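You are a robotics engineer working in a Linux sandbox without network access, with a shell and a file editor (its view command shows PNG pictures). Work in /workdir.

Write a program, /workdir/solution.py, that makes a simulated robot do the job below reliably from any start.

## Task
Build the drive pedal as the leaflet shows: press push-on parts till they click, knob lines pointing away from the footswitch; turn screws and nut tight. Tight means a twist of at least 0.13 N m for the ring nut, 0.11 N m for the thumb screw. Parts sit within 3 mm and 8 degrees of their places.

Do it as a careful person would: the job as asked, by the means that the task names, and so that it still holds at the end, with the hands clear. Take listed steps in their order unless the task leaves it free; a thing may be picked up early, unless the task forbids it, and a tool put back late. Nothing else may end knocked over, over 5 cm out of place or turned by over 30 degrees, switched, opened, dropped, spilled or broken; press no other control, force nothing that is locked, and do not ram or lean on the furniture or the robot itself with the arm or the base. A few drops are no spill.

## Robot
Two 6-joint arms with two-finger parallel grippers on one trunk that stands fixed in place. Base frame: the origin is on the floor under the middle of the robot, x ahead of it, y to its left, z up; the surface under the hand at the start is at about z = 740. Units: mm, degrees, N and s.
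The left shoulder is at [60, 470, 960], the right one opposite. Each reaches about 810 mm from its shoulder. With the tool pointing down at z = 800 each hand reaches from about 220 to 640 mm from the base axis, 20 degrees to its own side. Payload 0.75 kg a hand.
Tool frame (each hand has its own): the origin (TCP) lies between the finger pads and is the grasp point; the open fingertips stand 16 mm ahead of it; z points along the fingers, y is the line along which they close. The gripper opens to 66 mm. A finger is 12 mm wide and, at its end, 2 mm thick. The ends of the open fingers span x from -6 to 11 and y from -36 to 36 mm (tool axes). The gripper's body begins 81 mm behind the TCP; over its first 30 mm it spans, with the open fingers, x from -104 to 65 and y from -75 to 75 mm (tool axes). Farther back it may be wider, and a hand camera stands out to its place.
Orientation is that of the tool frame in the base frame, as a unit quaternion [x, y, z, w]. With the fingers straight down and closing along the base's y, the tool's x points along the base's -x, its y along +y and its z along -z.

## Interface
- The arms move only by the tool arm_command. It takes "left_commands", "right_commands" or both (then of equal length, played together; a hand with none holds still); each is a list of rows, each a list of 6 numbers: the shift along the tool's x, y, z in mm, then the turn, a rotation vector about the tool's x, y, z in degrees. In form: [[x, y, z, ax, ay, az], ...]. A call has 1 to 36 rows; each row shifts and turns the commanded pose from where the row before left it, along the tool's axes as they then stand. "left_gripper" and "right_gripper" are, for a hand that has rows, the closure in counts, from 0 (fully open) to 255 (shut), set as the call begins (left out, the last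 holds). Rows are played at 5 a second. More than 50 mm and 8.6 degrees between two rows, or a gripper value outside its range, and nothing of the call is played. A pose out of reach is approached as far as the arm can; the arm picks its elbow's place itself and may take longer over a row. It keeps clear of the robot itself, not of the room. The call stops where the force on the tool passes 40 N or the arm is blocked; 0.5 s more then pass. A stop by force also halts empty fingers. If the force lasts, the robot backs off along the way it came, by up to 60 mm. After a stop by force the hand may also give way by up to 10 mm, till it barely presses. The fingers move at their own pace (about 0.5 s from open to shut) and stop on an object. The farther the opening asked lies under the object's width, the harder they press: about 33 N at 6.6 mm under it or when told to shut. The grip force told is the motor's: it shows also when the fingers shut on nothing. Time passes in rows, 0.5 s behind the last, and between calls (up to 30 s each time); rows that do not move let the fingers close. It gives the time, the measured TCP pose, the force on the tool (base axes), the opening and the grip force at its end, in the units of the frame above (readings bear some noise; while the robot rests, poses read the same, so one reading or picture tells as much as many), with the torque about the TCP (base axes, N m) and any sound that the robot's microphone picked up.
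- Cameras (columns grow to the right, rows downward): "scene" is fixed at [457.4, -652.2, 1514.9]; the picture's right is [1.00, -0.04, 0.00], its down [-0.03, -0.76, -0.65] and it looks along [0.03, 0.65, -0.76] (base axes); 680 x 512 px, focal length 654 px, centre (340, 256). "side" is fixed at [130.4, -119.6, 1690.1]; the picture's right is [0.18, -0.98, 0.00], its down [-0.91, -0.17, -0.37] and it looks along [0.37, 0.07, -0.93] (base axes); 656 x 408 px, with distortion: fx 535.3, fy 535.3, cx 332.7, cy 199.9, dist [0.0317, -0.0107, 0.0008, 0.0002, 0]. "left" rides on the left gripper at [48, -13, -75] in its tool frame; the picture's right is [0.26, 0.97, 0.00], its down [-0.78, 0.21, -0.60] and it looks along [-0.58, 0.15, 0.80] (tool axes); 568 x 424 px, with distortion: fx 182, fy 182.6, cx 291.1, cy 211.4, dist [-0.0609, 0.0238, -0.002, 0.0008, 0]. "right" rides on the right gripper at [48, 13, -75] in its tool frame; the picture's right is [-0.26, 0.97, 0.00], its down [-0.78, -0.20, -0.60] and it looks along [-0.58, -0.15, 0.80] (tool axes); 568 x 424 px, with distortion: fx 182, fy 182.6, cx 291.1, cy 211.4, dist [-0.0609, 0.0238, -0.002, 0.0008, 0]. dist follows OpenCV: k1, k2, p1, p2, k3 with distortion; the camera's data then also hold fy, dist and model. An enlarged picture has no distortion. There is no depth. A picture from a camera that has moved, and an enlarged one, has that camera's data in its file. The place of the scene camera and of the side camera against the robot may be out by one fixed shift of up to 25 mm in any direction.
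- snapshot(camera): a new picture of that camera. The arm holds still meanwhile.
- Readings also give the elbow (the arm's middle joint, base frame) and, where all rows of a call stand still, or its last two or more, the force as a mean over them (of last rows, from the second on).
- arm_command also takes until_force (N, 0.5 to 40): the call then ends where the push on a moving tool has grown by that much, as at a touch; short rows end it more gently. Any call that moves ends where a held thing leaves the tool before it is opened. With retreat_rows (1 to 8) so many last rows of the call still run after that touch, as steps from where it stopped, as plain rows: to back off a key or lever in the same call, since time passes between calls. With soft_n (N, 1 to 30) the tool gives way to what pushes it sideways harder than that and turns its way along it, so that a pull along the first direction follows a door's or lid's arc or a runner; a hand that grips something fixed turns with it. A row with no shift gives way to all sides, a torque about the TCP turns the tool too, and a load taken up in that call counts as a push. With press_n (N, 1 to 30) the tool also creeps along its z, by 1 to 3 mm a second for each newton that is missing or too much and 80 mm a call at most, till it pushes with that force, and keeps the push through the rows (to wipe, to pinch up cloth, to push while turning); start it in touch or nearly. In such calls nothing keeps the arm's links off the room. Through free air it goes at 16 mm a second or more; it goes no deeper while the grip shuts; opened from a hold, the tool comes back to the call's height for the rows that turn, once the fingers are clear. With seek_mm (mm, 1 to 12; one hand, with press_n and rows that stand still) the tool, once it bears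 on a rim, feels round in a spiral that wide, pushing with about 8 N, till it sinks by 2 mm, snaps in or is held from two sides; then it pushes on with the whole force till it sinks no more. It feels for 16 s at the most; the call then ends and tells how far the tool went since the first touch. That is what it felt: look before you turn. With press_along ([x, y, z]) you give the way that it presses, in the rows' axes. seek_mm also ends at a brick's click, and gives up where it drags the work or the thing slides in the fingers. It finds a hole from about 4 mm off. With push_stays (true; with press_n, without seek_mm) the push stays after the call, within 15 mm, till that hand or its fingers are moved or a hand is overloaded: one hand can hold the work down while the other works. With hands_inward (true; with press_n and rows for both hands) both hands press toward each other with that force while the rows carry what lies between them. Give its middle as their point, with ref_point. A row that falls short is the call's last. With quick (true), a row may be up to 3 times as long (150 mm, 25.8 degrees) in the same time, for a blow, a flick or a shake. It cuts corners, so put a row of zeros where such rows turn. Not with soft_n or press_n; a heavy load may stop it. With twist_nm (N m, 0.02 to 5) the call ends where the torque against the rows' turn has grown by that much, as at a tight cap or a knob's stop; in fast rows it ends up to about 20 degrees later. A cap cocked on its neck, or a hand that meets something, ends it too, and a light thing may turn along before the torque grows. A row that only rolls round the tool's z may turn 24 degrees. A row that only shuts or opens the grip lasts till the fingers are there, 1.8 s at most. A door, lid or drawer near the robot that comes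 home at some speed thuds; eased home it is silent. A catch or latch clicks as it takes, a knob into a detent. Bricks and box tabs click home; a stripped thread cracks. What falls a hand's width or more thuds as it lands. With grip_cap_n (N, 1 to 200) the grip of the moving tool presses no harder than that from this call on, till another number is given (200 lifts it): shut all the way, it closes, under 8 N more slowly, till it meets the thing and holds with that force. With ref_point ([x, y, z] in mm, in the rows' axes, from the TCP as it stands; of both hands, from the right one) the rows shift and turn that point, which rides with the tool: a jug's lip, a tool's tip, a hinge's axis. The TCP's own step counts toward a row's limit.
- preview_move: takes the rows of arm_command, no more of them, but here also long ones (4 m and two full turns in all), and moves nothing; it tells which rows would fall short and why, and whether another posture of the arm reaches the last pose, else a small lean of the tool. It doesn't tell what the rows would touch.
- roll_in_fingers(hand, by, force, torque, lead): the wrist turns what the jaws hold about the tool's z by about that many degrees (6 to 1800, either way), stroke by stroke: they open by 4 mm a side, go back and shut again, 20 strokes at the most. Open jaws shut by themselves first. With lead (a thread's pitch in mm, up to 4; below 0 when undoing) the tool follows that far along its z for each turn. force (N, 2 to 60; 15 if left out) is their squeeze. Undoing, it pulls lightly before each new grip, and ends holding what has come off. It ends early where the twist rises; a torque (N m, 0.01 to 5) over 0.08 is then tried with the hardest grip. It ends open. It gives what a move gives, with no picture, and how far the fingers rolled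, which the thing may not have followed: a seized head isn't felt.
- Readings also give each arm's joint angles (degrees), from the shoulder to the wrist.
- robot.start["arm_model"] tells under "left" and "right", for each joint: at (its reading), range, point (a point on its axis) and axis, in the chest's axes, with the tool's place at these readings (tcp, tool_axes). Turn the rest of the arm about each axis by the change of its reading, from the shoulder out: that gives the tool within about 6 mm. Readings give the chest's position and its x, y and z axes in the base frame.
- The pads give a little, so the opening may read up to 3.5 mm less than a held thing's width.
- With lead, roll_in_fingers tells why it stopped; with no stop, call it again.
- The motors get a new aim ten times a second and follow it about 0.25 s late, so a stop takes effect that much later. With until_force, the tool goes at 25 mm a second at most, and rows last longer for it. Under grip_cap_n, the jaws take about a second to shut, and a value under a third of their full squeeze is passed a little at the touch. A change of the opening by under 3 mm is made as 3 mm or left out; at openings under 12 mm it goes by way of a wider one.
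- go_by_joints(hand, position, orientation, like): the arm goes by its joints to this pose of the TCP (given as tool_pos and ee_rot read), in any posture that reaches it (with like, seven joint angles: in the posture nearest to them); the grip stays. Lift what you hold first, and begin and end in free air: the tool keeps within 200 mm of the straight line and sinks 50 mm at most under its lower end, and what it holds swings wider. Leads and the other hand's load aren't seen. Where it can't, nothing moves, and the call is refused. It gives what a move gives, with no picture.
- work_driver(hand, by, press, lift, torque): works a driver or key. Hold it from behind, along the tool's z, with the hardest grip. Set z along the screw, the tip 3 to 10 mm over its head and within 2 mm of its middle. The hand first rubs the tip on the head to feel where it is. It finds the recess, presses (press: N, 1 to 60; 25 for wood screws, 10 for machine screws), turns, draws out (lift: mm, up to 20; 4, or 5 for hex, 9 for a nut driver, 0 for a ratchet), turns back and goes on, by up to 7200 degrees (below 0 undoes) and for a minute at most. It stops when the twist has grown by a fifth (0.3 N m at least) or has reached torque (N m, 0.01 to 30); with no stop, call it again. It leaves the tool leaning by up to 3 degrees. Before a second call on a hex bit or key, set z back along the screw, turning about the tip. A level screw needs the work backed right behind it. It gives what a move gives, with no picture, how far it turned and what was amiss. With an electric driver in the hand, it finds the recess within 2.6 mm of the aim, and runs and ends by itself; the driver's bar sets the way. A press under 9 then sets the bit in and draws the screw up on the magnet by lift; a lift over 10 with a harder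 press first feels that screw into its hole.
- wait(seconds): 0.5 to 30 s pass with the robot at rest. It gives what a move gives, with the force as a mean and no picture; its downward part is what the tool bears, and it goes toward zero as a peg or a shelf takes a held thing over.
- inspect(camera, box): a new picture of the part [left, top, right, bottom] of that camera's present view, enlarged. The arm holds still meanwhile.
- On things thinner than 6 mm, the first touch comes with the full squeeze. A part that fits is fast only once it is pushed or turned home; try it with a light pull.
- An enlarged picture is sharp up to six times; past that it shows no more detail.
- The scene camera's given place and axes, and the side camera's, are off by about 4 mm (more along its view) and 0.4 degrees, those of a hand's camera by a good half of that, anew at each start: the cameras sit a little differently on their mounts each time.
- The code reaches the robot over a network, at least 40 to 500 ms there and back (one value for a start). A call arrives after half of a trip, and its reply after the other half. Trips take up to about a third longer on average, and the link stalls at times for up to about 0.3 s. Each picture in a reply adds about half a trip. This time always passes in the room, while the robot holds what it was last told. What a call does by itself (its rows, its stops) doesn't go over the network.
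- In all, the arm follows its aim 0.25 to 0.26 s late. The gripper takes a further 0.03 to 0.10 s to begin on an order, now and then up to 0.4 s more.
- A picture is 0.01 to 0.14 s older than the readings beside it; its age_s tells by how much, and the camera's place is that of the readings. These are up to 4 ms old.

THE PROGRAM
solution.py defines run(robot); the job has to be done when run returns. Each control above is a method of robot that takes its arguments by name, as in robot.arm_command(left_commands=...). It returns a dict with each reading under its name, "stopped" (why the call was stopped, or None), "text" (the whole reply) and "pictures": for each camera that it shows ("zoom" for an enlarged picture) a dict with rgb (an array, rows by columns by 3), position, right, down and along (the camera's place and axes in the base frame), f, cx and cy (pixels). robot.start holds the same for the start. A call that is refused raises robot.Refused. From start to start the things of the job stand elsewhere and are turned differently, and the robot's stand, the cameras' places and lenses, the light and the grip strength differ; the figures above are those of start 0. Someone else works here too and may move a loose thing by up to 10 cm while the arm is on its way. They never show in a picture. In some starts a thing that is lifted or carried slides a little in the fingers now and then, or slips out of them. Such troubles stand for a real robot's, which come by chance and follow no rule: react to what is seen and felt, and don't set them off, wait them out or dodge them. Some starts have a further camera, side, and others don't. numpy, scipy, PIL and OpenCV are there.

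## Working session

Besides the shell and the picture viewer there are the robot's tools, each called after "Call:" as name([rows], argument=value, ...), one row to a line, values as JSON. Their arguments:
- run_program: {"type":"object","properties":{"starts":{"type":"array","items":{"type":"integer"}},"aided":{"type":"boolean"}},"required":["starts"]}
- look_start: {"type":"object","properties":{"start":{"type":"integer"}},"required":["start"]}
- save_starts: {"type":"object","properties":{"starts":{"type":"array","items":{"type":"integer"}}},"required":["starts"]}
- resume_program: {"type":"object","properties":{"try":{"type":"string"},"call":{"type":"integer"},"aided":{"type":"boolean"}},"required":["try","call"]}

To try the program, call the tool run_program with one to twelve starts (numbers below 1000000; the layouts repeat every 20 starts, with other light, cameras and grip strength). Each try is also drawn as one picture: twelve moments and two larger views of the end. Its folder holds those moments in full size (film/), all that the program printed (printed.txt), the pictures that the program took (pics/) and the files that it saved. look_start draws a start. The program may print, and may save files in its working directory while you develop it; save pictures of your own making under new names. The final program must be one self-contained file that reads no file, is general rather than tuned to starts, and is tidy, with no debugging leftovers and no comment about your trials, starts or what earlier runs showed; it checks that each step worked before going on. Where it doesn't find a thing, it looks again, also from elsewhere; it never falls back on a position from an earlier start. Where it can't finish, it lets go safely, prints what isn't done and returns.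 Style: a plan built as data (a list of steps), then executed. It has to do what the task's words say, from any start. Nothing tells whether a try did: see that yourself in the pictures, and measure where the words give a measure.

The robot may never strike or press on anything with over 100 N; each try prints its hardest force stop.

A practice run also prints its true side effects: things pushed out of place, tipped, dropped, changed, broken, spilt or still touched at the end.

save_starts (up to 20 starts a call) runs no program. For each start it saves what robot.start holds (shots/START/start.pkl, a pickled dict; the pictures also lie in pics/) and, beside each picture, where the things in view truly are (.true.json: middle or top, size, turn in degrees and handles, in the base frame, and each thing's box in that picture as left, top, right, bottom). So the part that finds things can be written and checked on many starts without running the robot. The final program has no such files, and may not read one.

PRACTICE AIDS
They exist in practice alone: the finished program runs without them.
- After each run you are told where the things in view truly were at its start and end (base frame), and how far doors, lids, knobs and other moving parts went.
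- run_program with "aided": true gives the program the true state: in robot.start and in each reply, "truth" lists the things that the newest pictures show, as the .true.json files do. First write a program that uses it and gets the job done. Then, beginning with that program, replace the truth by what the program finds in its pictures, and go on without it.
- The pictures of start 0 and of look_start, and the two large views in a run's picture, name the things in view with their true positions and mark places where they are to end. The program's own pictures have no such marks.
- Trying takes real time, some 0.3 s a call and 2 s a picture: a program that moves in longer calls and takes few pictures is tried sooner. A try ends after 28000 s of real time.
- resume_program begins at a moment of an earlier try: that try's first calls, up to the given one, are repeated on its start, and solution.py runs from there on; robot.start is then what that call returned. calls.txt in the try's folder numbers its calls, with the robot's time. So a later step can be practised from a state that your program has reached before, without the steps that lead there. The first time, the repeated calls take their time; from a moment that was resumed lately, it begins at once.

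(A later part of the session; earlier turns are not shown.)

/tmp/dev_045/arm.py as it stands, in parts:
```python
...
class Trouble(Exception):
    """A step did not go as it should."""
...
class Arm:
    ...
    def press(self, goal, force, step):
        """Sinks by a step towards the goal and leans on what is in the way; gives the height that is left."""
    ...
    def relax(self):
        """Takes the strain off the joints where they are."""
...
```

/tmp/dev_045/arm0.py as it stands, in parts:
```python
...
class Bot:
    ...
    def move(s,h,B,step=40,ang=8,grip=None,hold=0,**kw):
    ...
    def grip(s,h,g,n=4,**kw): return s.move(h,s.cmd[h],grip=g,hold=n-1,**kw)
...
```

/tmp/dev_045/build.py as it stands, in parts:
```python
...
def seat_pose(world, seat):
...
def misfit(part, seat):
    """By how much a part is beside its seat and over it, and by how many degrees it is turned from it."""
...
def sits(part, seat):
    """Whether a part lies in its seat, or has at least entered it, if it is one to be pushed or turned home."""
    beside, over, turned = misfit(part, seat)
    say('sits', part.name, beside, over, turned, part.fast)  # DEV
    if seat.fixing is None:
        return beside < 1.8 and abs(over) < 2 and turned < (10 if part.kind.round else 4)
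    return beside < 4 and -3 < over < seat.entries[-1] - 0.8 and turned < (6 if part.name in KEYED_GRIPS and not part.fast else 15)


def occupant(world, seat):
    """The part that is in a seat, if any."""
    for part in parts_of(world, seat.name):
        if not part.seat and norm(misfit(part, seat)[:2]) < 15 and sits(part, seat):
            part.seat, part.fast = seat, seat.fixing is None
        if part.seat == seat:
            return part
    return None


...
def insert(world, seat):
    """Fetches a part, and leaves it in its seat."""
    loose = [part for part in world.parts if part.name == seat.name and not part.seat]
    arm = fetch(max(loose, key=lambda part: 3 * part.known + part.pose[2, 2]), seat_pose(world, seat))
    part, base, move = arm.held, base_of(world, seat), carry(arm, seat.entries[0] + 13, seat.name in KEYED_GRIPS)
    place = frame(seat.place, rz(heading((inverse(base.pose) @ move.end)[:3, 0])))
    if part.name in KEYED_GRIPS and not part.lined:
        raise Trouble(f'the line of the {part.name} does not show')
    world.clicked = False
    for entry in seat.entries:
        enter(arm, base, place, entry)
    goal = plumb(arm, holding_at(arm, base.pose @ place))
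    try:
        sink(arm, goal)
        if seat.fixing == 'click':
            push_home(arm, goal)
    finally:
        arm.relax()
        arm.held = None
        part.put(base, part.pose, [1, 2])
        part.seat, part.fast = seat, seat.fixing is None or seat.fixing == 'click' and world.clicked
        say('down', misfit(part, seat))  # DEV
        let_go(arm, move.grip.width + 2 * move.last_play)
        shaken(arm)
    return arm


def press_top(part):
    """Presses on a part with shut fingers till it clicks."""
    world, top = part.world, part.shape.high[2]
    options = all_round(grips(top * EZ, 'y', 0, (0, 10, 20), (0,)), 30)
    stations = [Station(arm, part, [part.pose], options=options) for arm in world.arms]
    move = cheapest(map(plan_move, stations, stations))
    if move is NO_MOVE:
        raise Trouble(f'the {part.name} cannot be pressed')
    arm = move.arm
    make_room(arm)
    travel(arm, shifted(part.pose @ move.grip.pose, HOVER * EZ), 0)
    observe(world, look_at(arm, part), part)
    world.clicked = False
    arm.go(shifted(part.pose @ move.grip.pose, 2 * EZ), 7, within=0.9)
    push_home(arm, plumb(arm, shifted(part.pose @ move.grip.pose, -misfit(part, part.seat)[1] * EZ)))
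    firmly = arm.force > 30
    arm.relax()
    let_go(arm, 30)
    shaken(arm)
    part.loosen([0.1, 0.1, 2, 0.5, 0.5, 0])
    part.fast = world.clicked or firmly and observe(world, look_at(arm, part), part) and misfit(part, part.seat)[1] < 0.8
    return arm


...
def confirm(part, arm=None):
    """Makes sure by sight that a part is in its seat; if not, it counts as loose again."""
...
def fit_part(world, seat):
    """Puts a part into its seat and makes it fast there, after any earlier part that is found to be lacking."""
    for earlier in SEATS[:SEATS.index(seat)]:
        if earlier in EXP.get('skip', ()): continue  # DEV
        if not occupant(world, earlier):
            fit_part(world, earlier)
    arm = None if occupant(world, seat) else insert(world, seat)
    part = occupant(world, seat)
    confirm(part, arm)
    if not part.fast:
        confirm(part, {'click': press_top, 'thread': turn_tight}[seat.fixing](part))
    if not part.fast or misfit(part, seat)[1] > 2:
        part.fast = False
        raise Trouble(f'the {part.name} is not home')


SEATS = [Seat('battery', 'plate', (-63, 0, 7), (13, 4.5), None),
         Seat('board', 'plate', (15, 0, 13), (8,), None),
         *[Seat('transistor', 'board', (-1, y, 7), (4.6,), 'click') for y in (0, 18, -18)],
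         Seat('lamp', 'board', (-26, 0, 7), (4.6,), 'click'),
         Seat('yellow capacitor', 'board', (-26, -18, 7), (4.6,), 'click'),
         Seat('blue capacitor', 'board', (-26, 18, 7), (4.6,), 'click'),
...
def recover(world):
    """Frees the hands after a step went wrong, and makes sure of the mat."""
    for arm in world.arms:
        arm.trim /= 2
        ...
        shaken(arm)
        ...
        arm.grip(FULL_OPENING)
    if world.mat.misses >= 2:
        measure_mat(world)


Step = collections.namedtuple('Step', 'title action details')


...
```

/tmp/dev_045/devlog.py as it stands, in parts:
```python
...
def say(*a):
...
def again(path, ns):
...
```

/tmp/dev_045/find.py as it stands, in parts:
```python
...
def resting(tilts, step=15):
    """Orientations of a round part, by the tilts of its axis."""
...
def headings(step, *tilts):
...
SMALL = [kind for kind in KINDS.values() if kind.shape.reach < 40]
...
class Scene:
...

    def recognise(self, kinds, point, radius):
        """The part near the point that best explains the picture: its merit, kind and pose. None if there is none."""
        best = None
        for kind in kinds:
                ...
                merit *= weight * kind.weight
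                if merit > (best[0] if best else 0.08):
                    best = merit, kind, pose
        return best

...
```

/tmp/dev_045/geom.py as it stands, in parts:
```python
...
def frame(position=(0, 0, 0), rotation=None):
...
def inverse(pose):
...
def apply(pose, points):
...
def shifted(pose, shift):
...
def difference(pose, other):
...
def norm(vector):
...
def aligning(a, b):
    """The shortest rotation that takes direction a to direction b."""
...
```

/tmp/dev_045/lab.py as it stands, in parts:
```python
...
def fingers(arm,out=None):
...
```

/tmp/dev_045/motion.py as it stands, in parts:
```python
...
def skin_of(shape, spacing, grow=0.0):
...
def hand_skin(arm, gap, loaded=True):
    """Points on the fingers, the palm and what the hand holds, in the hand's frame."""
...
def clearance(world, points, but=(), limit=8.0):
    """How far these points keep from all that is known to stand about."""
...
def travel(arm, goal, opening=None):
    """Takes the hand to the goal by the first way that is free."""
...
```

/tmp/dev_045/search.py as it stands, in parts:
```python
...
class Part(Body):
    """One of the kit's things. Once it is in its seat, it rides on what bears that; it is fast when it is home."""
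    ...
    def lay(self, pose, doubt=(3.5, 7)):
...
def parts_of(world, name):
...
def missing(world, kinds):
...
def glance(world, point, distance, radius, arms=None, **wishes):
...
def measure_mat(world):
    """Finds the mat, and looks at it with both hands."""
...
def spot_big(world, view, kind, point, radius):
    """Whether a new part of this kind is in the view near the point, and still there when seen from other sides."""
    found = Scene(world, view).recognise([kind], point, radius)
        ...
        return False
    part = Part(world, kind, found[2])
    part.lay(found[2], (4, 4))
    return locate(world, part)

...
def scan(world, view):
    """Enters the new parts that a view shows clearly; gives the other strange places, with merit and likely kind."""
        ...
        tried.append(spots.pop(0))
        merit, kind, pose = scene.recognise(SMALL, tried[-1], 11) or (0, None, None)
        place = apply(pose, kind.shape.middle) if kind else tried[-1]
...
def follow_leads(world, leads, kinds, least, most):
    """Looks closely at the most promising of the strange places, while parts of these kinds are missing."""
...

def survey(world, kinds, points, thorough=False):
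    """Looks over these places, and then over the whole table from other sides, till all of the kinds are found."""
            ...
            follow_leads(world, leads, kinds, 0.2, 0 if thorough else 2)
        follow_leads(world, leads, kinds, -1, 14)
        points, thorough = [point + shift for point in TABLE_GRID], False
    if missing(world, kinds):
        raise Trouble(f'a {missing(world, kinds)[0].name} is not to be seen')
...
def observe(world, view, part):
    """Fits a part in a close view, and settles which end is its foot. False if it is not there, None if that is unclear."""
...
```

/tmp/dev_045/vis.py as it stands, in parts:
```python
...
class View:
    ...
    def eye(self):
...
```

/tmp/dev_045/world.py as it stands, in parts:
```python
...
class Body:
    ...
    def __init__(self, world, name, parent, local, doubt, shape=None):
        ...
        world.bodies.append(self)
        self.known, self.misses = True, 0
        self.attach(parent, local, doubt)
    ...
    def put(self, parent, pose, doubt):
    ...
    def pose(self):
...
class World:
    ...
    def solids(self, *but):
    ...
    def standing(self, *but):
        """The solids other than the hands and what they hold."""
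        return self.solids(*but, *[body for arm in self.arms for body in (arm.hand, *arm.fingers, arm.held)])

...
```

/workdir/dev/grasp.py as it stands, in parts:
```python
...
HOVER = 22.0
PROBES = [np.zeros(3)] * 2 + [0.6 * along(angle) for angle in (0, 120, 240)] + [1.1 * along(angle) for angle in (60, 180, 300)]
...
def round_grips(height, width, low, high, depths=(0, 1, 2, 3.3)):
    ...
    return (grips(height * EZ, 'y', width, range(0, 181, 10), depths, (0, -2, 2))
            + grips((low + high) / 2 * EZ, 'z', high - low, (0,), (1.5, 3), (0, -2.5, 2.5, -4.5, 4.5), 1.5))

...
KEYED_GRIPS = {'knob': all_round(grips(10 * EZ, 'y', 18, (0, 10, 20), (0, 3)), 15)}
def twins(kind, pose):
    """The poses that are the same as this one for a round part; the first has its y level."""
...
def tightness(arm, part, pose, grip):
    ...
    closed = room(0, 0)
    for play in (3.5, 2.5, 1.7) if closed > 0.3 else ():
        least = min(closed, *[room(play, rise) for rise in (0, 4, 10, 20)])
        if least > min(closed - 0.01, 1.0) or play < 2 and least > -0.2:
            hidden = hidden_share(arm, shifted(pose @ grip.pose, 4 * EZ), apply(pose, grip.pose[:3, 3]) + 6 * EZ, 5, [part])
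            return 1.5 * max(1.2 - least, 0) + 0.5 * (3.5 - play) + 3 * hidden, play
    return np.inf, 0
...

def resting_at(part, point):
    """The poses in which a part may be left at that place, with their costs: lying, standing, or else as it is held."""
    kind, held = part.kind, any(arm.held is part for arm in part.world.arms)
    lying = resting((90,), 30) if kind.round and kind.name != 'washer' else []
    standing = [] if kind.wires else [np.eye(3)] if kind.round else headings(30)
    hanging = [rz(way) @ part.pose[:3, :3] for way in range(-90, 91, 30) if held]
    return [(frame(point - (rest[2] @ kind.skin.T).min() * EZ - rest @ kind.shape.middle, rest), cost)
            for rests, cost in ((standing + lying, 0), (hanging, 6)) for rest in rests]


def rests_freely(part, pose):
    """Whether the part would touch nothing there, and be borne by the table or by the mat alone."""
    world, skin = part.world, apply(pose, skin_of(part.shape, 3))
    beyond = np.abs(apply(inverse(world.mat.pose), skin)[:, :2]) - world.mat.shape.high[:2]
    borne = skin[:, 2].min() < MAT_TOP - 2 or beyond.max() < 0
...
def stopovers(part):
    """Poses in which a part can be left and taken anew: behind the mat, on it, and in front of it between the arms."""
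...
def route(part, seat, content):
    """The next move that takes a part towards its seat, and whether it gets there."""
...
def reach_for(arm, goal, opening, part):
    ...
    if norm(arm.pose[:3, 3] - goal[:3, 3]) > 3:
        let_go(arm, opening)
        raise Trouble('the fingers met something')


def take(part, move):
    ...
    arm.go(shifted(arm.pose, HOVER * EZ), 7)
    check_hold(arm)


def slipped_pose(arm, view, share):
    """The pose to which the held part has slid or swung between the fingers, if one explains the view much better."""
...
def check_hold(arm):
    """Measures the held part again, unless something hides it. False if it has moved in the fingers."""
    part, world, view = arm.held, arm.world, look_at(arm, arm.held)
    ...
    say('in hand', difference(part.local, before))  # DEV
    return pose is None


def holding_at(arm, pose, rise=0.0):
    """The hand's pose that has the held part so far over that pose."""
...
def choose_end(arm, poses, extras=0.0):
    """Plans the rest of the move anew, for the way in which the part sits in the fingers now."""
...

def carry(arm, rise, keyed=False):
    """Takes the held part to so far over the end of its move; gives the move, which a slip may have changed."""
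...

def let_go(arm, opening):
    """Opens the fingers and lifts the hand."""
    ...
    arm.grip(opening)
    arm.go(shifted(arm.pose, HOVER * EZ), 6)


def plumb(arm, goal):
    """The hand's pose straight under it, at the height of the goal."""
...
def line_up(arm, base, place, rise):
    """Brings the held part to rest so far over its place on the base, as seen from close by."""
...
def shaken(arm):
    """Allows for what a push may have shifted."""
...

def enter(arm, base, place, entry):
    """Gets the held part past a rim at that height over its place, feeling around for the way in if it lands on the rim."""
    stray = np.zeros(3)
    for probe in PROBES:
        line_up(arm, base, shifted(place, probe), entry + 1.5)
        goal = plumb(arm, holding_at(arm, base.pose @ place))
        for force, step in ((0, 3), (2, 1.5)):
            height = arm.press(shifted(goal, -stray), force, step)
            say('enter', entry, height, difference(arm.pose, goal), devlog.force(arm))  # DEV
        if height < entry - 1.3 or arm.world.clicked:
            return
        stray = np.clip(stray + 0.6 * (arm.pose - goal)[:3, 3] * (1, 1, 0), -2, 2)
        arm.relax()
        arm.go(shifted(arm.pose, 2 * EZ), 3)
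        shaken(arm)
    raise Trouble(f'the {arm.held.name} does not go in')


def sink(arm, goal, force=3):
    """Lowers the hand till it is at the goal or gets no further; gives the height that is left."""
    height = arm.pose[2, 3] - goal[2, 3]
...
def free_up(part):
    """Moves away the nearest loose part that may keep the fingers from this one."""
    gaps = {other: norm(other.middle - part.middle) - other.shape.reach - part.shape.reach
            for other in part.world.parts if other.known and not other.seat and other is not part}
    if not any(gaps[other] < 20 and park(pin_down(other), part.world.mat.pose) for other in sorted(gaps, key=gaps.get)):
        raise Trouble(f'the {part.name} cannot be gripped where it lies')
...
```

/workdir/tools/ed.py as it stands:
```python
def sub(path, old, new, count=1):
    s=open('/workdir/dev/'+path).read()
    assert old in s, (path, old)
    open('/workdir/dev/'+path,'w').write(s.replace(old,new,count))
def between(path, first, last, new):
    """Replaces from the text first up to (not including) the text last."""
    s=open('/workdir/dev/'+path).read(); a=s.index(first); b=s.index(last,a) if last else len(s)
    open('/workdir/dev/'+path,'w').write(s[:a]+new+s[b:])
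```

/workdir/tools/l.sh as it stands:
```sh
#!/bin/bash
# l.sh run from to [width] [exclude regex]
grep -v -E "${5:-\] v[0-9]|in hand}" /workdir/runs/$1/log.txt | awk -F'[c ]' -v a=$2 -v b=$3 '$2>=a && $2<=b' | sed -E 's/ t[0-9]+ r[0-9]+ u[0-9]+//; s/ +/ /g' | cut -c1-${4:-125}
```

```bash
cd /workdir && grep -n -E "TROUBLE|STEP 7|STEP 8" runs/045_start78/log.txt | cut -c1-140; A=$(grep "STEP 7 " runs/045_start78/log.txt | sed -E 's/\[c([0-9]+).*/\1/'); tools/l.sh 045_start78 $A $((A+130)) 150 'in hand|at grip|gap |lined|xxx' | head -70
```

```text
286:[c392 t920 r1263 u138] STEP 7 fit the lamp at (-26, 0) on the board
291:[c396 t934 r1284 u149] TROUBLE the lamp cannot be gripped where it lies
296:[c403 t961 r1317 u163] TROUBLE the lamp cannot be gripped where it lies
301:[c411 t993 r1347 u174] TROUBLE the lamp cannot be gripped where it lies
306:[c418 t1022 r1381 u188] TROUBLE the lamp cannot be gripped where it lies
388:[c541 t1280 r1867 u210] STEP 8 fit the yellow capacitor at (-26, -18) on the board
593:[c826 t1890 r3031 u262] TROUBLE the way is out of reach
857:[c1196 t2760 r4325 u325] TROUBLE the screw sits badly in the fingers
[c392] v131 r shell:0.94/0.6 board:0.57/0.8 transistor:0.74/2.2 chi 3
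[c392] sits transistor 0.28 0.43 0.88 True
[c392] SAVED p6 call 392
[c392] STEP 7 fit the lamp at (-26, 0) on the board
[c394] v132 r mat:0.66/0.5 lamp:0.65/5.9 chi 16
[c396] v133 r mat:0.68/0.3 lamp:0.61/2.0 chi 10
[c396] direct lamp inf
[c396] by stopover inf
[c396] TROUBLE the lamp cannot be gripped where it lies
[c401] v134 r mat:0.90/0.1 lamp:0.60/0.5 chi 1
[c403] v135 r mat:0.62/0.7 lamp:0.60/1.0 chi 17
[c403] direct lamp inf
[c403] by stopover inf
[c403] TROUBLE the lamp cannot be gripped where it lies
[c408] v136 r mat:0.89/0.6 lamp:0.65/3.7 chi 3
[c411] v137 r mat:0.68/0.3 lamp:0.72/1.9 chi 24
[c411] direct lamp inf
[c411] by stopover inf
[c411] TROUBLE the lamp cannot be gripped where it lies
[c416] v138 r mat:0.89/0.3 lamp:0.66/3.3 chi 2
[c418] v139 r mat:0.67/0.2 lamp:0.72/1.6 chi 24
[c418] direct lamp inf
[c418] by stopover inf
[c418] TROUBLE the lamp cannot be gripped where it lies
[c423] v140 r mat:0.90/1.2 lamp:0.69/1.1 chi 3
[c425] v141 r mat:0.75/1.1 lamp:0.64/1.8 chi 8
[c425] direct lamp inf
[c425] by stopover 11.53
[c425] take lamp right cost 11.53 z [ 0. 1. -0.] [ 0.25 -0.05 -0.97] [-4.5 1.5 9.2] [ 457.51 -434.73 753.17]
[c428] v142 r mat:0.73/1.0 lamp:0.68/1.3 chi 13
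[c437] v143 r mat:0.77/0.5 lamp:0.71/2.4 chi 11
[c440] v144 r lamp:0.75/1.7 chi 1
[c441] set down [ 2.25 0.98 0.97 0.11 -0.56 0. ]
[c445] v145 r lamp:0.70/3.1 chi 1
[c447] v146 r lamp:0.64/2.3 chi 22
[c447] direct lamp 4.09
[c447] take lamp right cost 4.09 z [ 0.77 0. -0.64] [ 0. 0.62 -0.78] [0. 0. 8.] [ 561.98 -268.72 744.36]
[c450] v147 r lamp:0.64/1.7 chi 3
[c456] v148 r lamp:0.69/1.9 chi 2
[c459] v149 r shell:0.89/0.5 board:0.56/0.5 lamp:0.72/0.4 chi 7
[c466] v150 r board:0.53/0.1 lamp:0.60/0.2 chi 3
[c466] slip search 0.60 0.70
[c470] v151 r shell:0.77/0.2 board:0.53/0.2 lamp:0.61/0.3 chi 4
[c470] slip search 0.61 0.74
[c470] v152 r shell:0.80/0.1 board:0.54/0.1 lamp:0.73/0.3 chi 2
[c474] v153 r shell:0.65/0.2 board:0.54/0.7 lamp:0.69/0.7 chi 8
[c475] enter 4.60 5.37 [ 0.11 0.13 5.37 0.17 -0.1 0.24] F [-10 -8 10] model [-11 -7 21]
[c476] enter 4.60 5.30 [ 0.18 0.15 5.3 0.17 -0.02 0.17] F [-8 -7 11] model [-9 -5 18]
[c484] v154 r shell:0.89/0.2 board:0.53/0.5 lamp:0.72/0.1 chi 3
[c488] v155 r shell:0.88/0.2 board:0.55/0.1 lamp:0.72/0.5 chi 2
[c489] enter 4.60 5.87 [ 0.36 0.09 5.87 0.16 -0.27 0.27] F [-6 -5 9] model [-12 -7 21]
[c490] enter 4.60 5.61 [ 0.58 -0.02 5.61 0.18 -0.21 0.14] F [-4 -5 9] model [-11 -6 17]
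[c498] v156 r shell:0.72/0.2 board:0.53/0.7 lamp:0.69/0.6 chi 3
[c500] v157 r shell:0.65/0.3 board:0.54/0.2 lamp:0.69/0.7 chi 5
[c501] enter 4.60 6.27 [ 0.45 0.49 6.27 0.19 -0.31 0.11] F [-7 -6 12] model [-13 -7 21]
[c502] enter 4.60 6.40 [ 1.22 0.82 6.4 0.31 -0.31 -0.14] F [-4 -5 10] model [-12 -4 15]
[c511] v158 r shell:0.96/0.3 board:0.53/0.3 lamp:0.68/0.4 chi 1
[c517] v159 r shell:0.68/0.2 board:0.52/0.2 lamp:0.70/0.2 chi 5
[c519] v160 r shell:0.66/0.2 board:0.54/0.3 lamp:0.69/0.2 chi 5
[c520] enter 4.60 6.15 [ 1.02 0.29 6.15 0.25 -0.34 0.25] F [-7 -5 11] model [-5 -5 19]
[c521] enter 4.60 6.07 [ 2.12 0.73 6.07 0.36 -0.26 -0.19] F [-4 -4 10] model [-3 -2 14]
```

```bash
cd /workdir && python3 tools/sheet.py 4 380 runs/045_start78/v013{2,3}.jpg runs/045_start78/v014{0,2}.jpg runs/045_start78/v015{3,5,7}.jpg runs/045_start78/v0160.jpg; tools/l.sh 045_start78 521 541 150 'at grip|gap |xxx' | head -30
```

```text
[c521] enter 4.60 6.07 [ 2.12 0.73 6.07 0.36 -0.26 -0.19] F [-4 -4 10] model [-3 -2 14]
[c529] v161 r shell:0.83/0.5 board:0.55/0.6 lamp:0.71/0.4 chi 1
[c529] in hand [ 0.03 0.01 -0.04 0.01 0.14 -0.01]
[c529] lined up [-0.08 -0.22 -0.13 -0.25 -0.15 -0.23]
[c530] enter 4.60 2.79 [ 0.74 -0.88 2.79 0.12 -0.47 0.23] F [-3 -5 9] model [-3 -3 13]
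[c531] enter 4.60 2.65 [ 0.8 -0.75 2.65 0.21 -0.4 0.11] F [-3 -4 10] model [-4 -4 17]
[c532] sink 3 2.37 [ 0.1 0.12 2.37 -0.05 0.06 -0.16] F [-10 -7 15] model [-13 -7 26]
[c533] push 4 [ 0.23 0.1 2.37 -0.09 0.05 -0.17] F [-9 -7 15] model [-12 -7 25]
[c534] push 7 [ 0.29 0.23 2.17 -0.14 -0.34 0.17] F [-9 -6 18] model [-11 -6 26]
[c535] push 10 [ 0.52 0.29 1.67 -0.35 -0.36 0.02] F [-8 -5 21] model [-10 -6 28]
[c536] push 13 [ 0.81 0.56 1.68 -0.43 -0.8 0.08] F [-8 -7 27] model [-14 -6 31]
[c537] ! arm_command None snap
[c537] push 16 [ 0.87 0.42 0.77 -0.72 -0.99 0.06] F [-10 -4 28] model [-16 -6 36]
[c538] down (1.5961930197259522, 0.7102002937450607, 1.610435368103927)
[c541] v162 r shell:0.91/0.8 board:0.55/1.0 lamp:0.59/1.5 chi 7
[c541] sits lamp 0.99 1.56 1.55 True
[c541] SAVED p7 call 541
[c541] STEP 8 fit the yellow capacitor at (-26, -18) on the board
```

View /workdir/view/s.png

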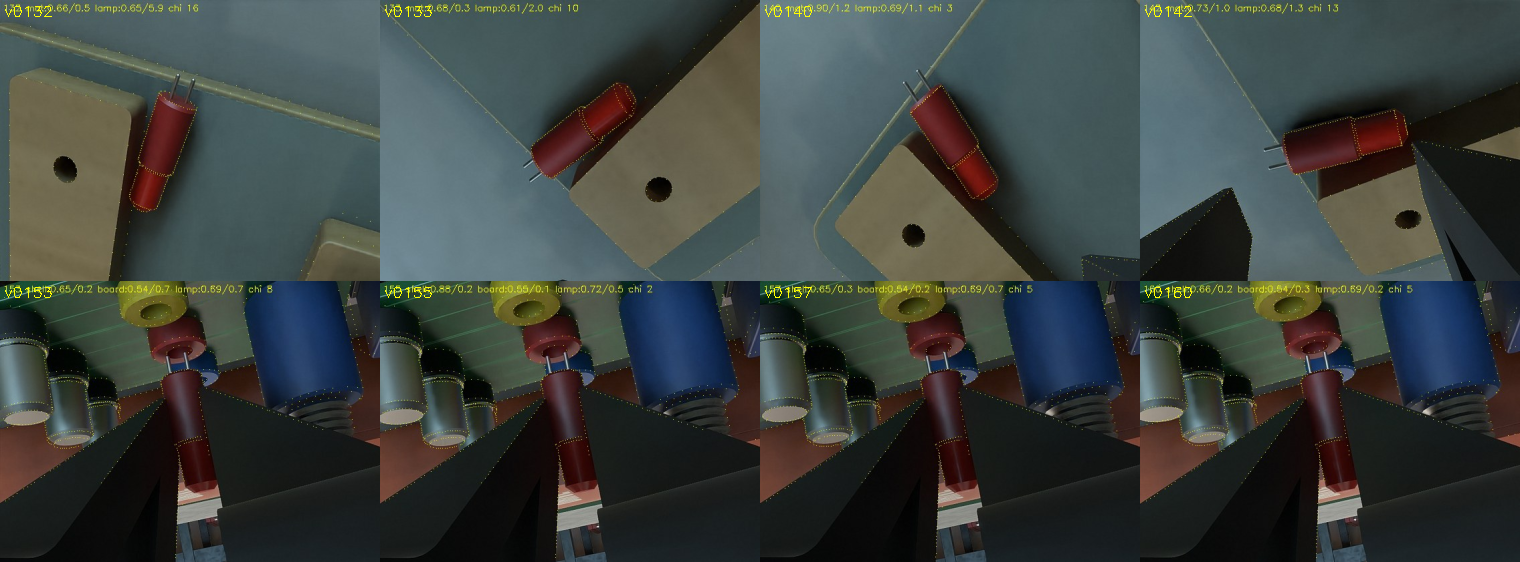

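```bash
cd /workdir && for r in 75 76 79; do grep -n -E "  ! |TROUBLE|take battery" runs/045_start$r/log.txt | head -6 | cut -c1-170; done; python3 tools/sheet.py 5 300 runs/045_start75/v009{6,7,8,9}.jpg runs/045_start75/v0100.jpg runs/045_start76/v008{3,4,5,6,7}.jpg runs/045_start79/v009{6,7,8,9}.jpg runs/045_start79/v0100.jpg
```

```text
80:[c141 t389 r694 u118] take battery left cost 1.27 z [ 0.  0. -1.] [ 0.01 -0.03 -1.  ] [0. 1. 7.] [354.6   30.17 748.34]
123:[c220 t593 r934 u128] take battery right cost 0.00 z [ 0.  0. -1.] [-0.01  0.02 -1.  ] [0. 1. 7.] [304.98 -16.6  758.22]
129:[c232 t621 r958 u129]   ! arm_command stopped in row 8 (right hand): the held thing left the tool; the commanded pose is now the measured one None
131:[c232 t621 r958 u129] TROUBLE the arm was stopped (stopped in row 8 (right hand): the held thing left the tool; the commanded pose is now the measured one)
138:[c247 t661 r989 u134] take battery right cost 0.01 z [ 0.  0. -1.] [ 0.03 -0.02 -1.  ] [0. 1. 7.] [295.05 -20.72 758.15]
215:[c352 t892 r1244 u149]   ! arm_command None snap
85:[c146 t365 r631 u106] take battery left cost 2.49 z [ 0.  0. -1.] [-0.01  0.02 -1.  ] [0. 1. 7.] [341.54 120.5  747.1 ]
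91:[c158 t395 r651 u107]   ! arm_command stopped in row 15 (left hand): the held thing left the tool; the commanded pose is now the measured one None
93:[c158 t395 r651 u107] TROUBLE the arm was stopped (stopped in row 15 (left hand): the held thing left the tool; the commanded pose is now the measured one)
127:[c214 t538 r778 u120] take battery left cost 2.50 z [ 0.  0. -1.] [-0.04  0.01 -1.  ] [0. 1. 7.] [377.01 140.3  746.66]
159:[c266 t659 r947 u126] take battery right cost 4.98 z [ 0.  0. -1.] [ 0.06 -0.01 -1.  ] [0. 1. 7.] [282.03  80.28 756.39]
248:[c383 t904 r1225 u145]   ! arm_command None snap
67:[c114 t309 r558 u88] take battery left cost 2.63 z [ 0.  0. -1.] [ 0.04  0.01 -1.  ] [0. 1. 7.] [416.48 140.99 756.45]
164:[c241 t651 r924 u112] take battery right cost 1.75 z [ 0.    0.34 -0.94] [-0.01  0.27 -0.96] [0.   2.37 7.24] [277.95  82.46 755.7 ]
170:[c254 t684 r947 u113]   ! arm_command stopped in row 6 (right hand): the held thing left the tool; the commanded pose is now the measured one None
172:[c254 t684 r947 u113] TROUBLE the arm was stopped (stopped in row 6 (right hand): the held thing left the tool; the commanded pose is now the measured one)
179:[c269 t722 r978 u117] take battery right cost 1.77 z [ 0.    0.34 -0.94] [-0.03  0.29 -0.96] [0.   2.37 7.24] [281.97  83.25 757.79]
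209:[c303 t793 r1055 u121] TROUBLE the battery is not in its place
```

View /workdir/view/s.png

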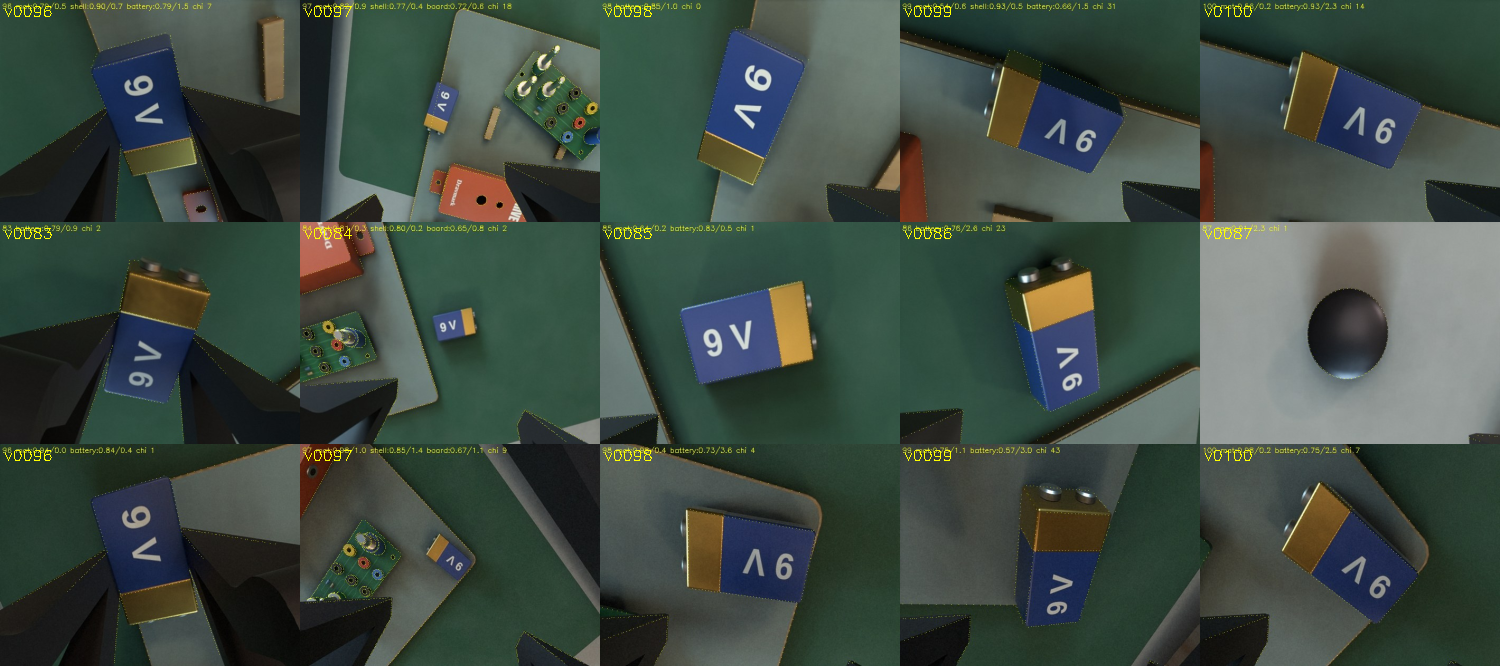

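```bash
cd /workdir && PYTHONPATH=tools python3 - <<'E'
from ed import *
# grasp
sub('grasp.py',"high - low, (0,), (1.5, 3), (0, -2.5, 2.5, -4.5, 4.5), 1.5))","high - low, (0,), (0.3, 1.5, 3), (0, -2.5, 2.5, -4.5, 4.5), 1.5))")
sub('grasp.py',"if closed > 0.3 else ():","if closed > -0.5 else ():")
sub('grasp.py',"or play < 2 and least > -0.2:","or play < 2 and least > -0.95:")
sub('grasp.py',"            return 1.5 * max(1.2 - least, 0) + 0.5 * (3.5 - play) + 3 * hidden, play",
 "            brushing = max(0.3 - closed, -0.2 - least, 0)\n            return 1.5 * max(1.2 - least, 0) + 25 * brushing + 0.5 * (3.5 - play) + 3 * hidden, play")
between('grasp.py','def resting_at(','def rests_freely(','''def resting_at(part, point):
    """The poses in which a part may be left at that place, with their costs: lying, standing, or else as it is held."""
    kind = part.kind
    lying = resting((90,), 30) if kind.round and kind.name != 'washer' else []
    standing = [] if kind.wires else [np.eye(3)] if kind.round else headings(30)
    rests = [(rest, kind.skin, 0) for rest in standing + lying]
    for arm in part.world.arms:
        if arm.held is part:
            skin = apply(inverse(part.local), hand_skin(arm, arm.gap)) - kind.shape.middle
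            rests += [(rz(way) @ aligning(arm.pose[:3, 2], -EZ) @ part.pose[:3, :3], skin, 6) for way in range(0, 360, 30)]
    return [(frame(point - (rest[2] @ skin.T).min() * EZ - rest @ kind.shape.middle, rest), cost) for rest, skin, cost in rests]


''')
sub('grasp.py',"""        let_go(arm, opening)
        raise Trouble(f'the fingers did not get the {part.name}')""","""        let_go(arm, opening)
        part.known = False
        raise Trouble(f'the fingers did not get the {part.name}')""")
sub('grasp.py',"unless something hides it. False if it has moved in the fingers.","unless something hides it.")
sub('grasp.py',"    return pose is None\n","")
between('grasp.py','def carry(','def let_go(','''def has_slipped(arm, slide, swing):
    """Whether the held part is off the planned grip by more than so many mm or degrees."""
    slip = difference(arm.held.local, inverse(arm.move.grip.pose))
    return norm(slip[:3]) > slide or norm(slip[3:]) > swing


def carry(arm, rise, keyed=False):
    """Takes the held part to so far over the end of its move; gives the move, which a slip may have changed."""
    for arrived in (False, True, True, True):
        if has_slipped(arm, 3.5, 10):
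            choose_end(arm, [arm.move.end] if keyed else twins(arm.held.kind, arm.move.end))
        elif arrived:
            return arm.move
        travel(arm, holding_at(arm, arm.move.end, rise))
        check_hold(arm)
    raise Trouble(f'the {arm.held.name} keeps slipping')


''')
sub('grasp.py',"""        check_hold(arm)
        say('lined up',""","""        check_hold(arm)
        if has_slipped(arm, 9, 16):
            raise Trouble(f'the {arm.held.name} has slipped')
        say('lined up',""")
between('grasp.py','def enter(','def sink(','''def enter(arm, base, place, entry):
    """Gets the held part past a rim at that height over its place, trying places around if it lands on the rim."""
    drift = np.zeros(3)
    for probe in PROBES:
        line_up(arm, base, shifted(place, probe - 0.5 * drift @ base.pose[:3, :3]), entry + 1.5)
        goal = plumb(arm, holding_at(arm, base.pose @ place))
        for force, step in ((0, 3), (2, 1.5)):
            height = arm.press(goal, force, step)
            say('enter', entry, height, difference(arm.pose, goal), devlog.force(arm))  # DEV
        drift = (arm.pose - goal)[:3, 3] * (1, 1, 0)
        if height < entry - (2.3 if arm.held.name == 'knob' else 1.4) and norm(drift) < 3.5 or arm.world.clicked:
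            return
        drift = drift.clip(-2, 2)
        arm.relax()
        arm.go(shifted(arm.pose, 2 * EZ), 3)
        shaken(arm)
    raise Trouble(f'the {arm.held.name} does not go in')


''')
sub('grasp.py',"""    gaps = {other: norm(other.middle - part.middle) - other.shape.reach - part.shape.reach
""","""    gaps = {other: other.shape.clearance(apply(inverse(other.pose) @ part.pose, skin_of(part.shape, 3)), 20)
""")
sub('grasp.py',"if not any(gaps[other] < 20 and park","if not any(gaps[other] < 18 and park")
# world
sub('world.py','''        """The solids other than the hands and what they hold."""
        return self.solids(*but, *[body for arm in self.arms for body in (arm.hand, *arm.fingers, arm.held)])''',
'''        """The solids other than these, the hands, what they hold, and what is fitted to that."""
        moving = [*but, *[body for arm in self.arms for body in (arm.hand, *arm.fingers, arm.held)]]
        return self.solids(*moving, *[part for part in self.parts if part.seat and part.parent in moving and not part.parent.seat])''')
sub('world.py',"self.known, self.misses = True, 0","self.known, self.misses, self.seat = True, 0, None")
# find / search
sub('find.py',"def recognise(self, kinds, point, radius):","def recognise(self, kinds, point, radius, wanted=()):")
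sub('find.py','''its merit, kind and pose. None if there is none."""
        best = None''','''its merit, kind and pose. None if there is none."""
        best = 0, None''')
sub('find.py',"""                if merit > (best[0] if best else 0.08):
                    best = merit, kind, pose
        return best""","""                rank = merit * (1.6 if kind in wanted else 1)
                if merit > 0.08 and rank > best[0]:
                    best = rank, (merit, kind, pose)
        return best[1]""")
sub('search.py',"scene.recognise(SMALL, tried[-1], 11)","scene.recognise(SMALL, tried[-1], 11, missing(world, SMALL))")
sub('search.py',"""    part = Part(world, kind, found[2])
    part.lay(found[2], (4, 4))
""","""    part = next((part for part in world.parts if part.kind is kind), None) or Part(world, kind, found[2])
    part.lay(found[2], (4, 4))
    part.footing = 0.0
""")
sub('search.py','"""Whether a new part of this kind is in','"""Whether the one part of this kind is in')
sub('search.py','def survey(','''def review(world, kinds):
    """While parts of these kinds are missing, looks anew at the loose ones, lest one was taken for another."""
    loose = [part for part in world.parts if part.known and not part.seat and part.shape.reach < 25]
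    for part in sorted(loose, key=lambda part: part.kind.count - len(parts_of(world, part.name))):
        with contextlib.suppress(Trouble):
            if missing(world, kinds):
                view = glance(world, part.middle, 130, 32)
                part.known = False
                scan(world, view)
                part.known = all(norm(other.middle - part.middle) > 7 for other in world.parts if other.known)


def survey(''')
sub('search.py',"""        follow_leads(world, leads, kinds, -1, 14)
""","""        follow_leads(world, leads, kinds, -1, 14)
        review(world, kinds)
""")
# build
between('build.py','    if seat.fixing is None:\n        return beside','def occupant(','''    if seat.fixing is None:
        return beside < 1.8 and abs(over) < 2 and turned < max(4, 190 / part.shape.reach)
    return beside < 4 and -3.5 < over < seat.entries[-1] - 0.8 and turned < (25 if part.fast else 6 if part.name in KEYED_GRIPS else 15)


''')
sub('build.py',"""        part.put(base, part.pose, [1, 2])
        part.seat, part.fast = seat, seat.fixing is None or seat.fixing == 'click' and world.clicked
""","""        clicked = seat.fixing == 'click' and world.clicked
        part.put(base, base.pose @ place if clicked else shifted(part.pose, max(-misfit(part, seat)[1], 0) * EZ), [1, 2])
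        part.seat, part.fast = seat, seat.fixing is None or clicked
""")
sub('build.py',"""    let_go(arm, 30)
""","""    arm.go(shifted(arm.pose, HOVER * EZ), 6)
""")
sub('build.py',"and misfit(part, part.seat)[1] < 0.8","and misfit(part, part.seat)[1] < 1.3")
sub('build.py',"""    if not part.fast or misfit(part, seat)[1] > 2:
        part.fast = False
        raise Trouble(f'the {part.name} is not home')
""","""    _, over, turned = misfit(part, seat)
    if not part.fast or over > (3.2 if seat.fixing == 'click' else 2):
        part.fast = False
        raise Trouble(f'the {part.name} is not home')
    if part.name in KEYED_GRIPS and turned > 8:
        print(f'The {part.name} at {seat.place[:2]} is on, but its line points amiss.')
""")
sub('build.py',"""    if world.mat.misses >= 2:
        measure_mat(world)
""","""    if world.mat.misses >= 2:
        measure_mat(world)
    for part in world.parts:
        if part.seat and part.misses >= 2 and not any(other.seat and other.name == 'screw' for other in world.parts):
            confirm(part)
""")
E
cat > /tmp/t6.py <<'E'
import sys,os,time; sys.path.insert(0,'/workdir/dev'); os.chdir('/tmp')
import build as M, devlog, grasp
from build import *
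w,view,others=devlog.again('/workdir/runs/042_start69/k0183.pkl',vars(M))
arm=w.arms[1]
grasp.look_at=lambda a,p: view
check_hold(arm); print(difference(arm.held.local, inverse(arm.move.grip.pose)))
old=arm.move; t=time.time()
for sw in (0,40,80,120,160):
    keep=arm.held.local; arm.held.local=frame(rotation=ry(sw))@keep; arm.move=old
    choose_end(arm, *zip(*[(twin, cost) for pose, cost in stopovers(arm.held) for twin in twins(arm.held.kind, pose)]))
    print('aside', sw, arm.move.cost, arm.move.end[:3,2], arm.move.end[:3,3], holding_at(arm,arm.move.end)[:3,2], time.time()-t); arm.held.local=keep
for k in (133,135,137,139):
    w,view,others=devlog.again(f'/workdir/runs/045_start78/k0{k}.pkl',vars(M)); p=others[0]; observe(w,view,p); t=time.time()
    m,final=route(p,seat_pose(w,SEATS[5]),7); print(k,m.cost,final,m.grip and m.grip.pose[:3,3],m.first_play,time.time()-t)
E
python3 /tmp/t6.py
```

```text
[ 4.81 -0.   -4.02 -0.06 40.7   0.05]
aside 0 13.580459562409727 [-0.51  0.01  0.86] [350.58 -59.47 756.24] [ 0.  0. -1.] 0.5209395885467529
aside 40 1.41891311590458 [-1.  0.  0.] [ 622.   -270.    747.92] [ 0.33 -0.   -0.94] 1.0073342323303223
aside 80 1.5109166230248865 [1. 0. 0.] [ 618.   -270.    747.92] [ 0.35  0.   -0.94] 1.502089500427246
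aside 120 13.580487897039397 [-0.49  0.01 -0.87] [350.54 -59.47 762.9 ] [-0. -0. -1.] 2.0154175758361816
aside 160 13.559450696107422 [ 0.19 -0.   -0.98] [ 619.63 -270.    753.06] [ 0.37 -0.   -0.93] 2.5070149898529053
133 10.699300976364821 False [-4.5  0.3  9.2] 1.7 8.138889074325562
135 10.992750888442028 False [-4.5  0.3  9.2] 1.7 8.750806331634521
137 10.891333489251366 False [-4.5  0.3  9.2] 1.7 8.684810400009155
139 10.50067549758128 False [-4.5  0.3  9.2] 2.5 8.859542846679688
```

```bash
cd /workdir && PYTHONPATH=tools python3 - <<'E'
from ed import *
between('build.py',"    for part in world.parts:\n        if part.seat and part.misses","\n\nStep =","""    for board in parts_of(world, 'board'):
        if board.seat and board.misses >= 2 and not any(shell.seat for shell in parts_of(world, 'shell')):
            confirm(board)
""")
E
grep -H -E "TROUBLE" runs/045_*/log.txt | grep -E "stopped in|met some|did not get|free way|its place" | grep -v "held thing" | sed -E 's/runs.045_//; s/.log.txt//; s/ t[0-9]+ r[0-9]+ u[0-9]+//' | cut -c1-150; tools/l.sh 045_start72 612 626 140; tools/l.sh 045_start72 1022 1031 140; tools/l.sh 045_start76 566 574 140
```

```text
start72:[c122] TROUBLE the fingers did not get the battery
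start72:[c625] TROUBLE the arm was stopped (stopped in row 7 (right hand): the force on the tool passed its limit at 52 N (the readings are from after
start72:[c1030] TROUBLE the arm was stopped (stopped in row 4 (right hand): the force on the tool passed its limit at 40 N (the readings are from afte
start72:[c1623] TROUBLE the knob is not in its place
start72:[c1683] TROUBLE the knob is not in its place
start72:[c1706] TROUBLE the arm was stopped (stopped in row 11 (right hand): the arm was blocked (hand on something outside); the commanded pose is no
start72:[c2083] TROUBLE the knob is not in its place
start75:[c490] TROUBLE the fingers met something
start75:[c509] TROUBLE the fingers met something
start76:[c426] TROUBLE the transistor is not in its place
start76:[c444] TROUBLE the fingers met something
start76:[c573] TROUBLE the arm was stopped (stopped in row 8 (right hand): the force on the tool passed its limit at 49 N (the readings are from after
start76:[c1791] TROUBLE the knob is not in its place
start77:[c548] TROUBLE the battery is not in its place
start77:[c944] TROUBLE the arm was stopped (stopped in row 14 (right hand): the force on the tool passed its limit at 40 N (the readings are from afte
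start79:[c303] TROUBLE the battery is not in its place
start81:[c483] TROUBLE the fingers met something
start81:[c629] TROUBLE the fingers met something
start81:[c647] TROUBLE the fingers met something
[c612] down (1.45165918139868, 4.463862428974608, 0.1251954633500429)
[c615] sits shell 0.30 1.09 0.79 True
[c615] SAVED p12 call 615
[c615] STEP 13 fit the screw at (90, 0) on the plate
[c619] direct screw inf
[c619] by stopover 14.33
[c619] take screw right cost 14.33 z [1. 0. 0.] [ 0.22 0.45 -0.87] [3.3 0. 5. ] [ 372.51 -427.05 757.48]
[c625] ! arm_command stopped in row 7 (right hand): the force on the tool passed its limit at 52 N (the readings are from after the stop); t
[c625] new keys {'stops so far': '1, the hardest at 52 N', 'stopped in row 7 (right hand)': 'the force on the tool passed its limit at 52 N 
[c625] TROUBLE the arm was stopped (stopped in row 7 (right hand): the force on the tool passed its limit at 52 N (the readings are from aft
[c1030] ! arm_command stopped in row 4 (right hand): the force on the tool passed its limit at 40 N (the readings are from after the stop); 
[c1030] new keys {'stopped in row 4 (right hand)': 'the force on the tool passed its limit at 40 N (the readings are from after the '}
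[c1030] TROUBLE the arm was stopped (stopped in row 4 (right hand): the force on the tool passed its limit at 40 N (the readings are from af
[c567] direct lamp inf
[c567] by stopover 12.84
[c567] take lamp right cost 12.84 z [0.98 0. 0.17] [ 0.51 -0.12 -0.85] [0. 0. 8.] [ 380.18 -406.48 753.35]
[c573] ! arm_command stopped in row 8 (right hand): the force on the tool passed its limit at 49 N (the readings are from after the stop); t
[c573] new keys {'stopped in row 8 (right hand)': 'the force on the tool passed its limit at 49 N (the readings are from after the ', 'stops
[c573] TROUBLE the arm was stopped (stopped in row 8 (right hand): the force on the tool passed its limit at 49 N (the readings are from aft
```

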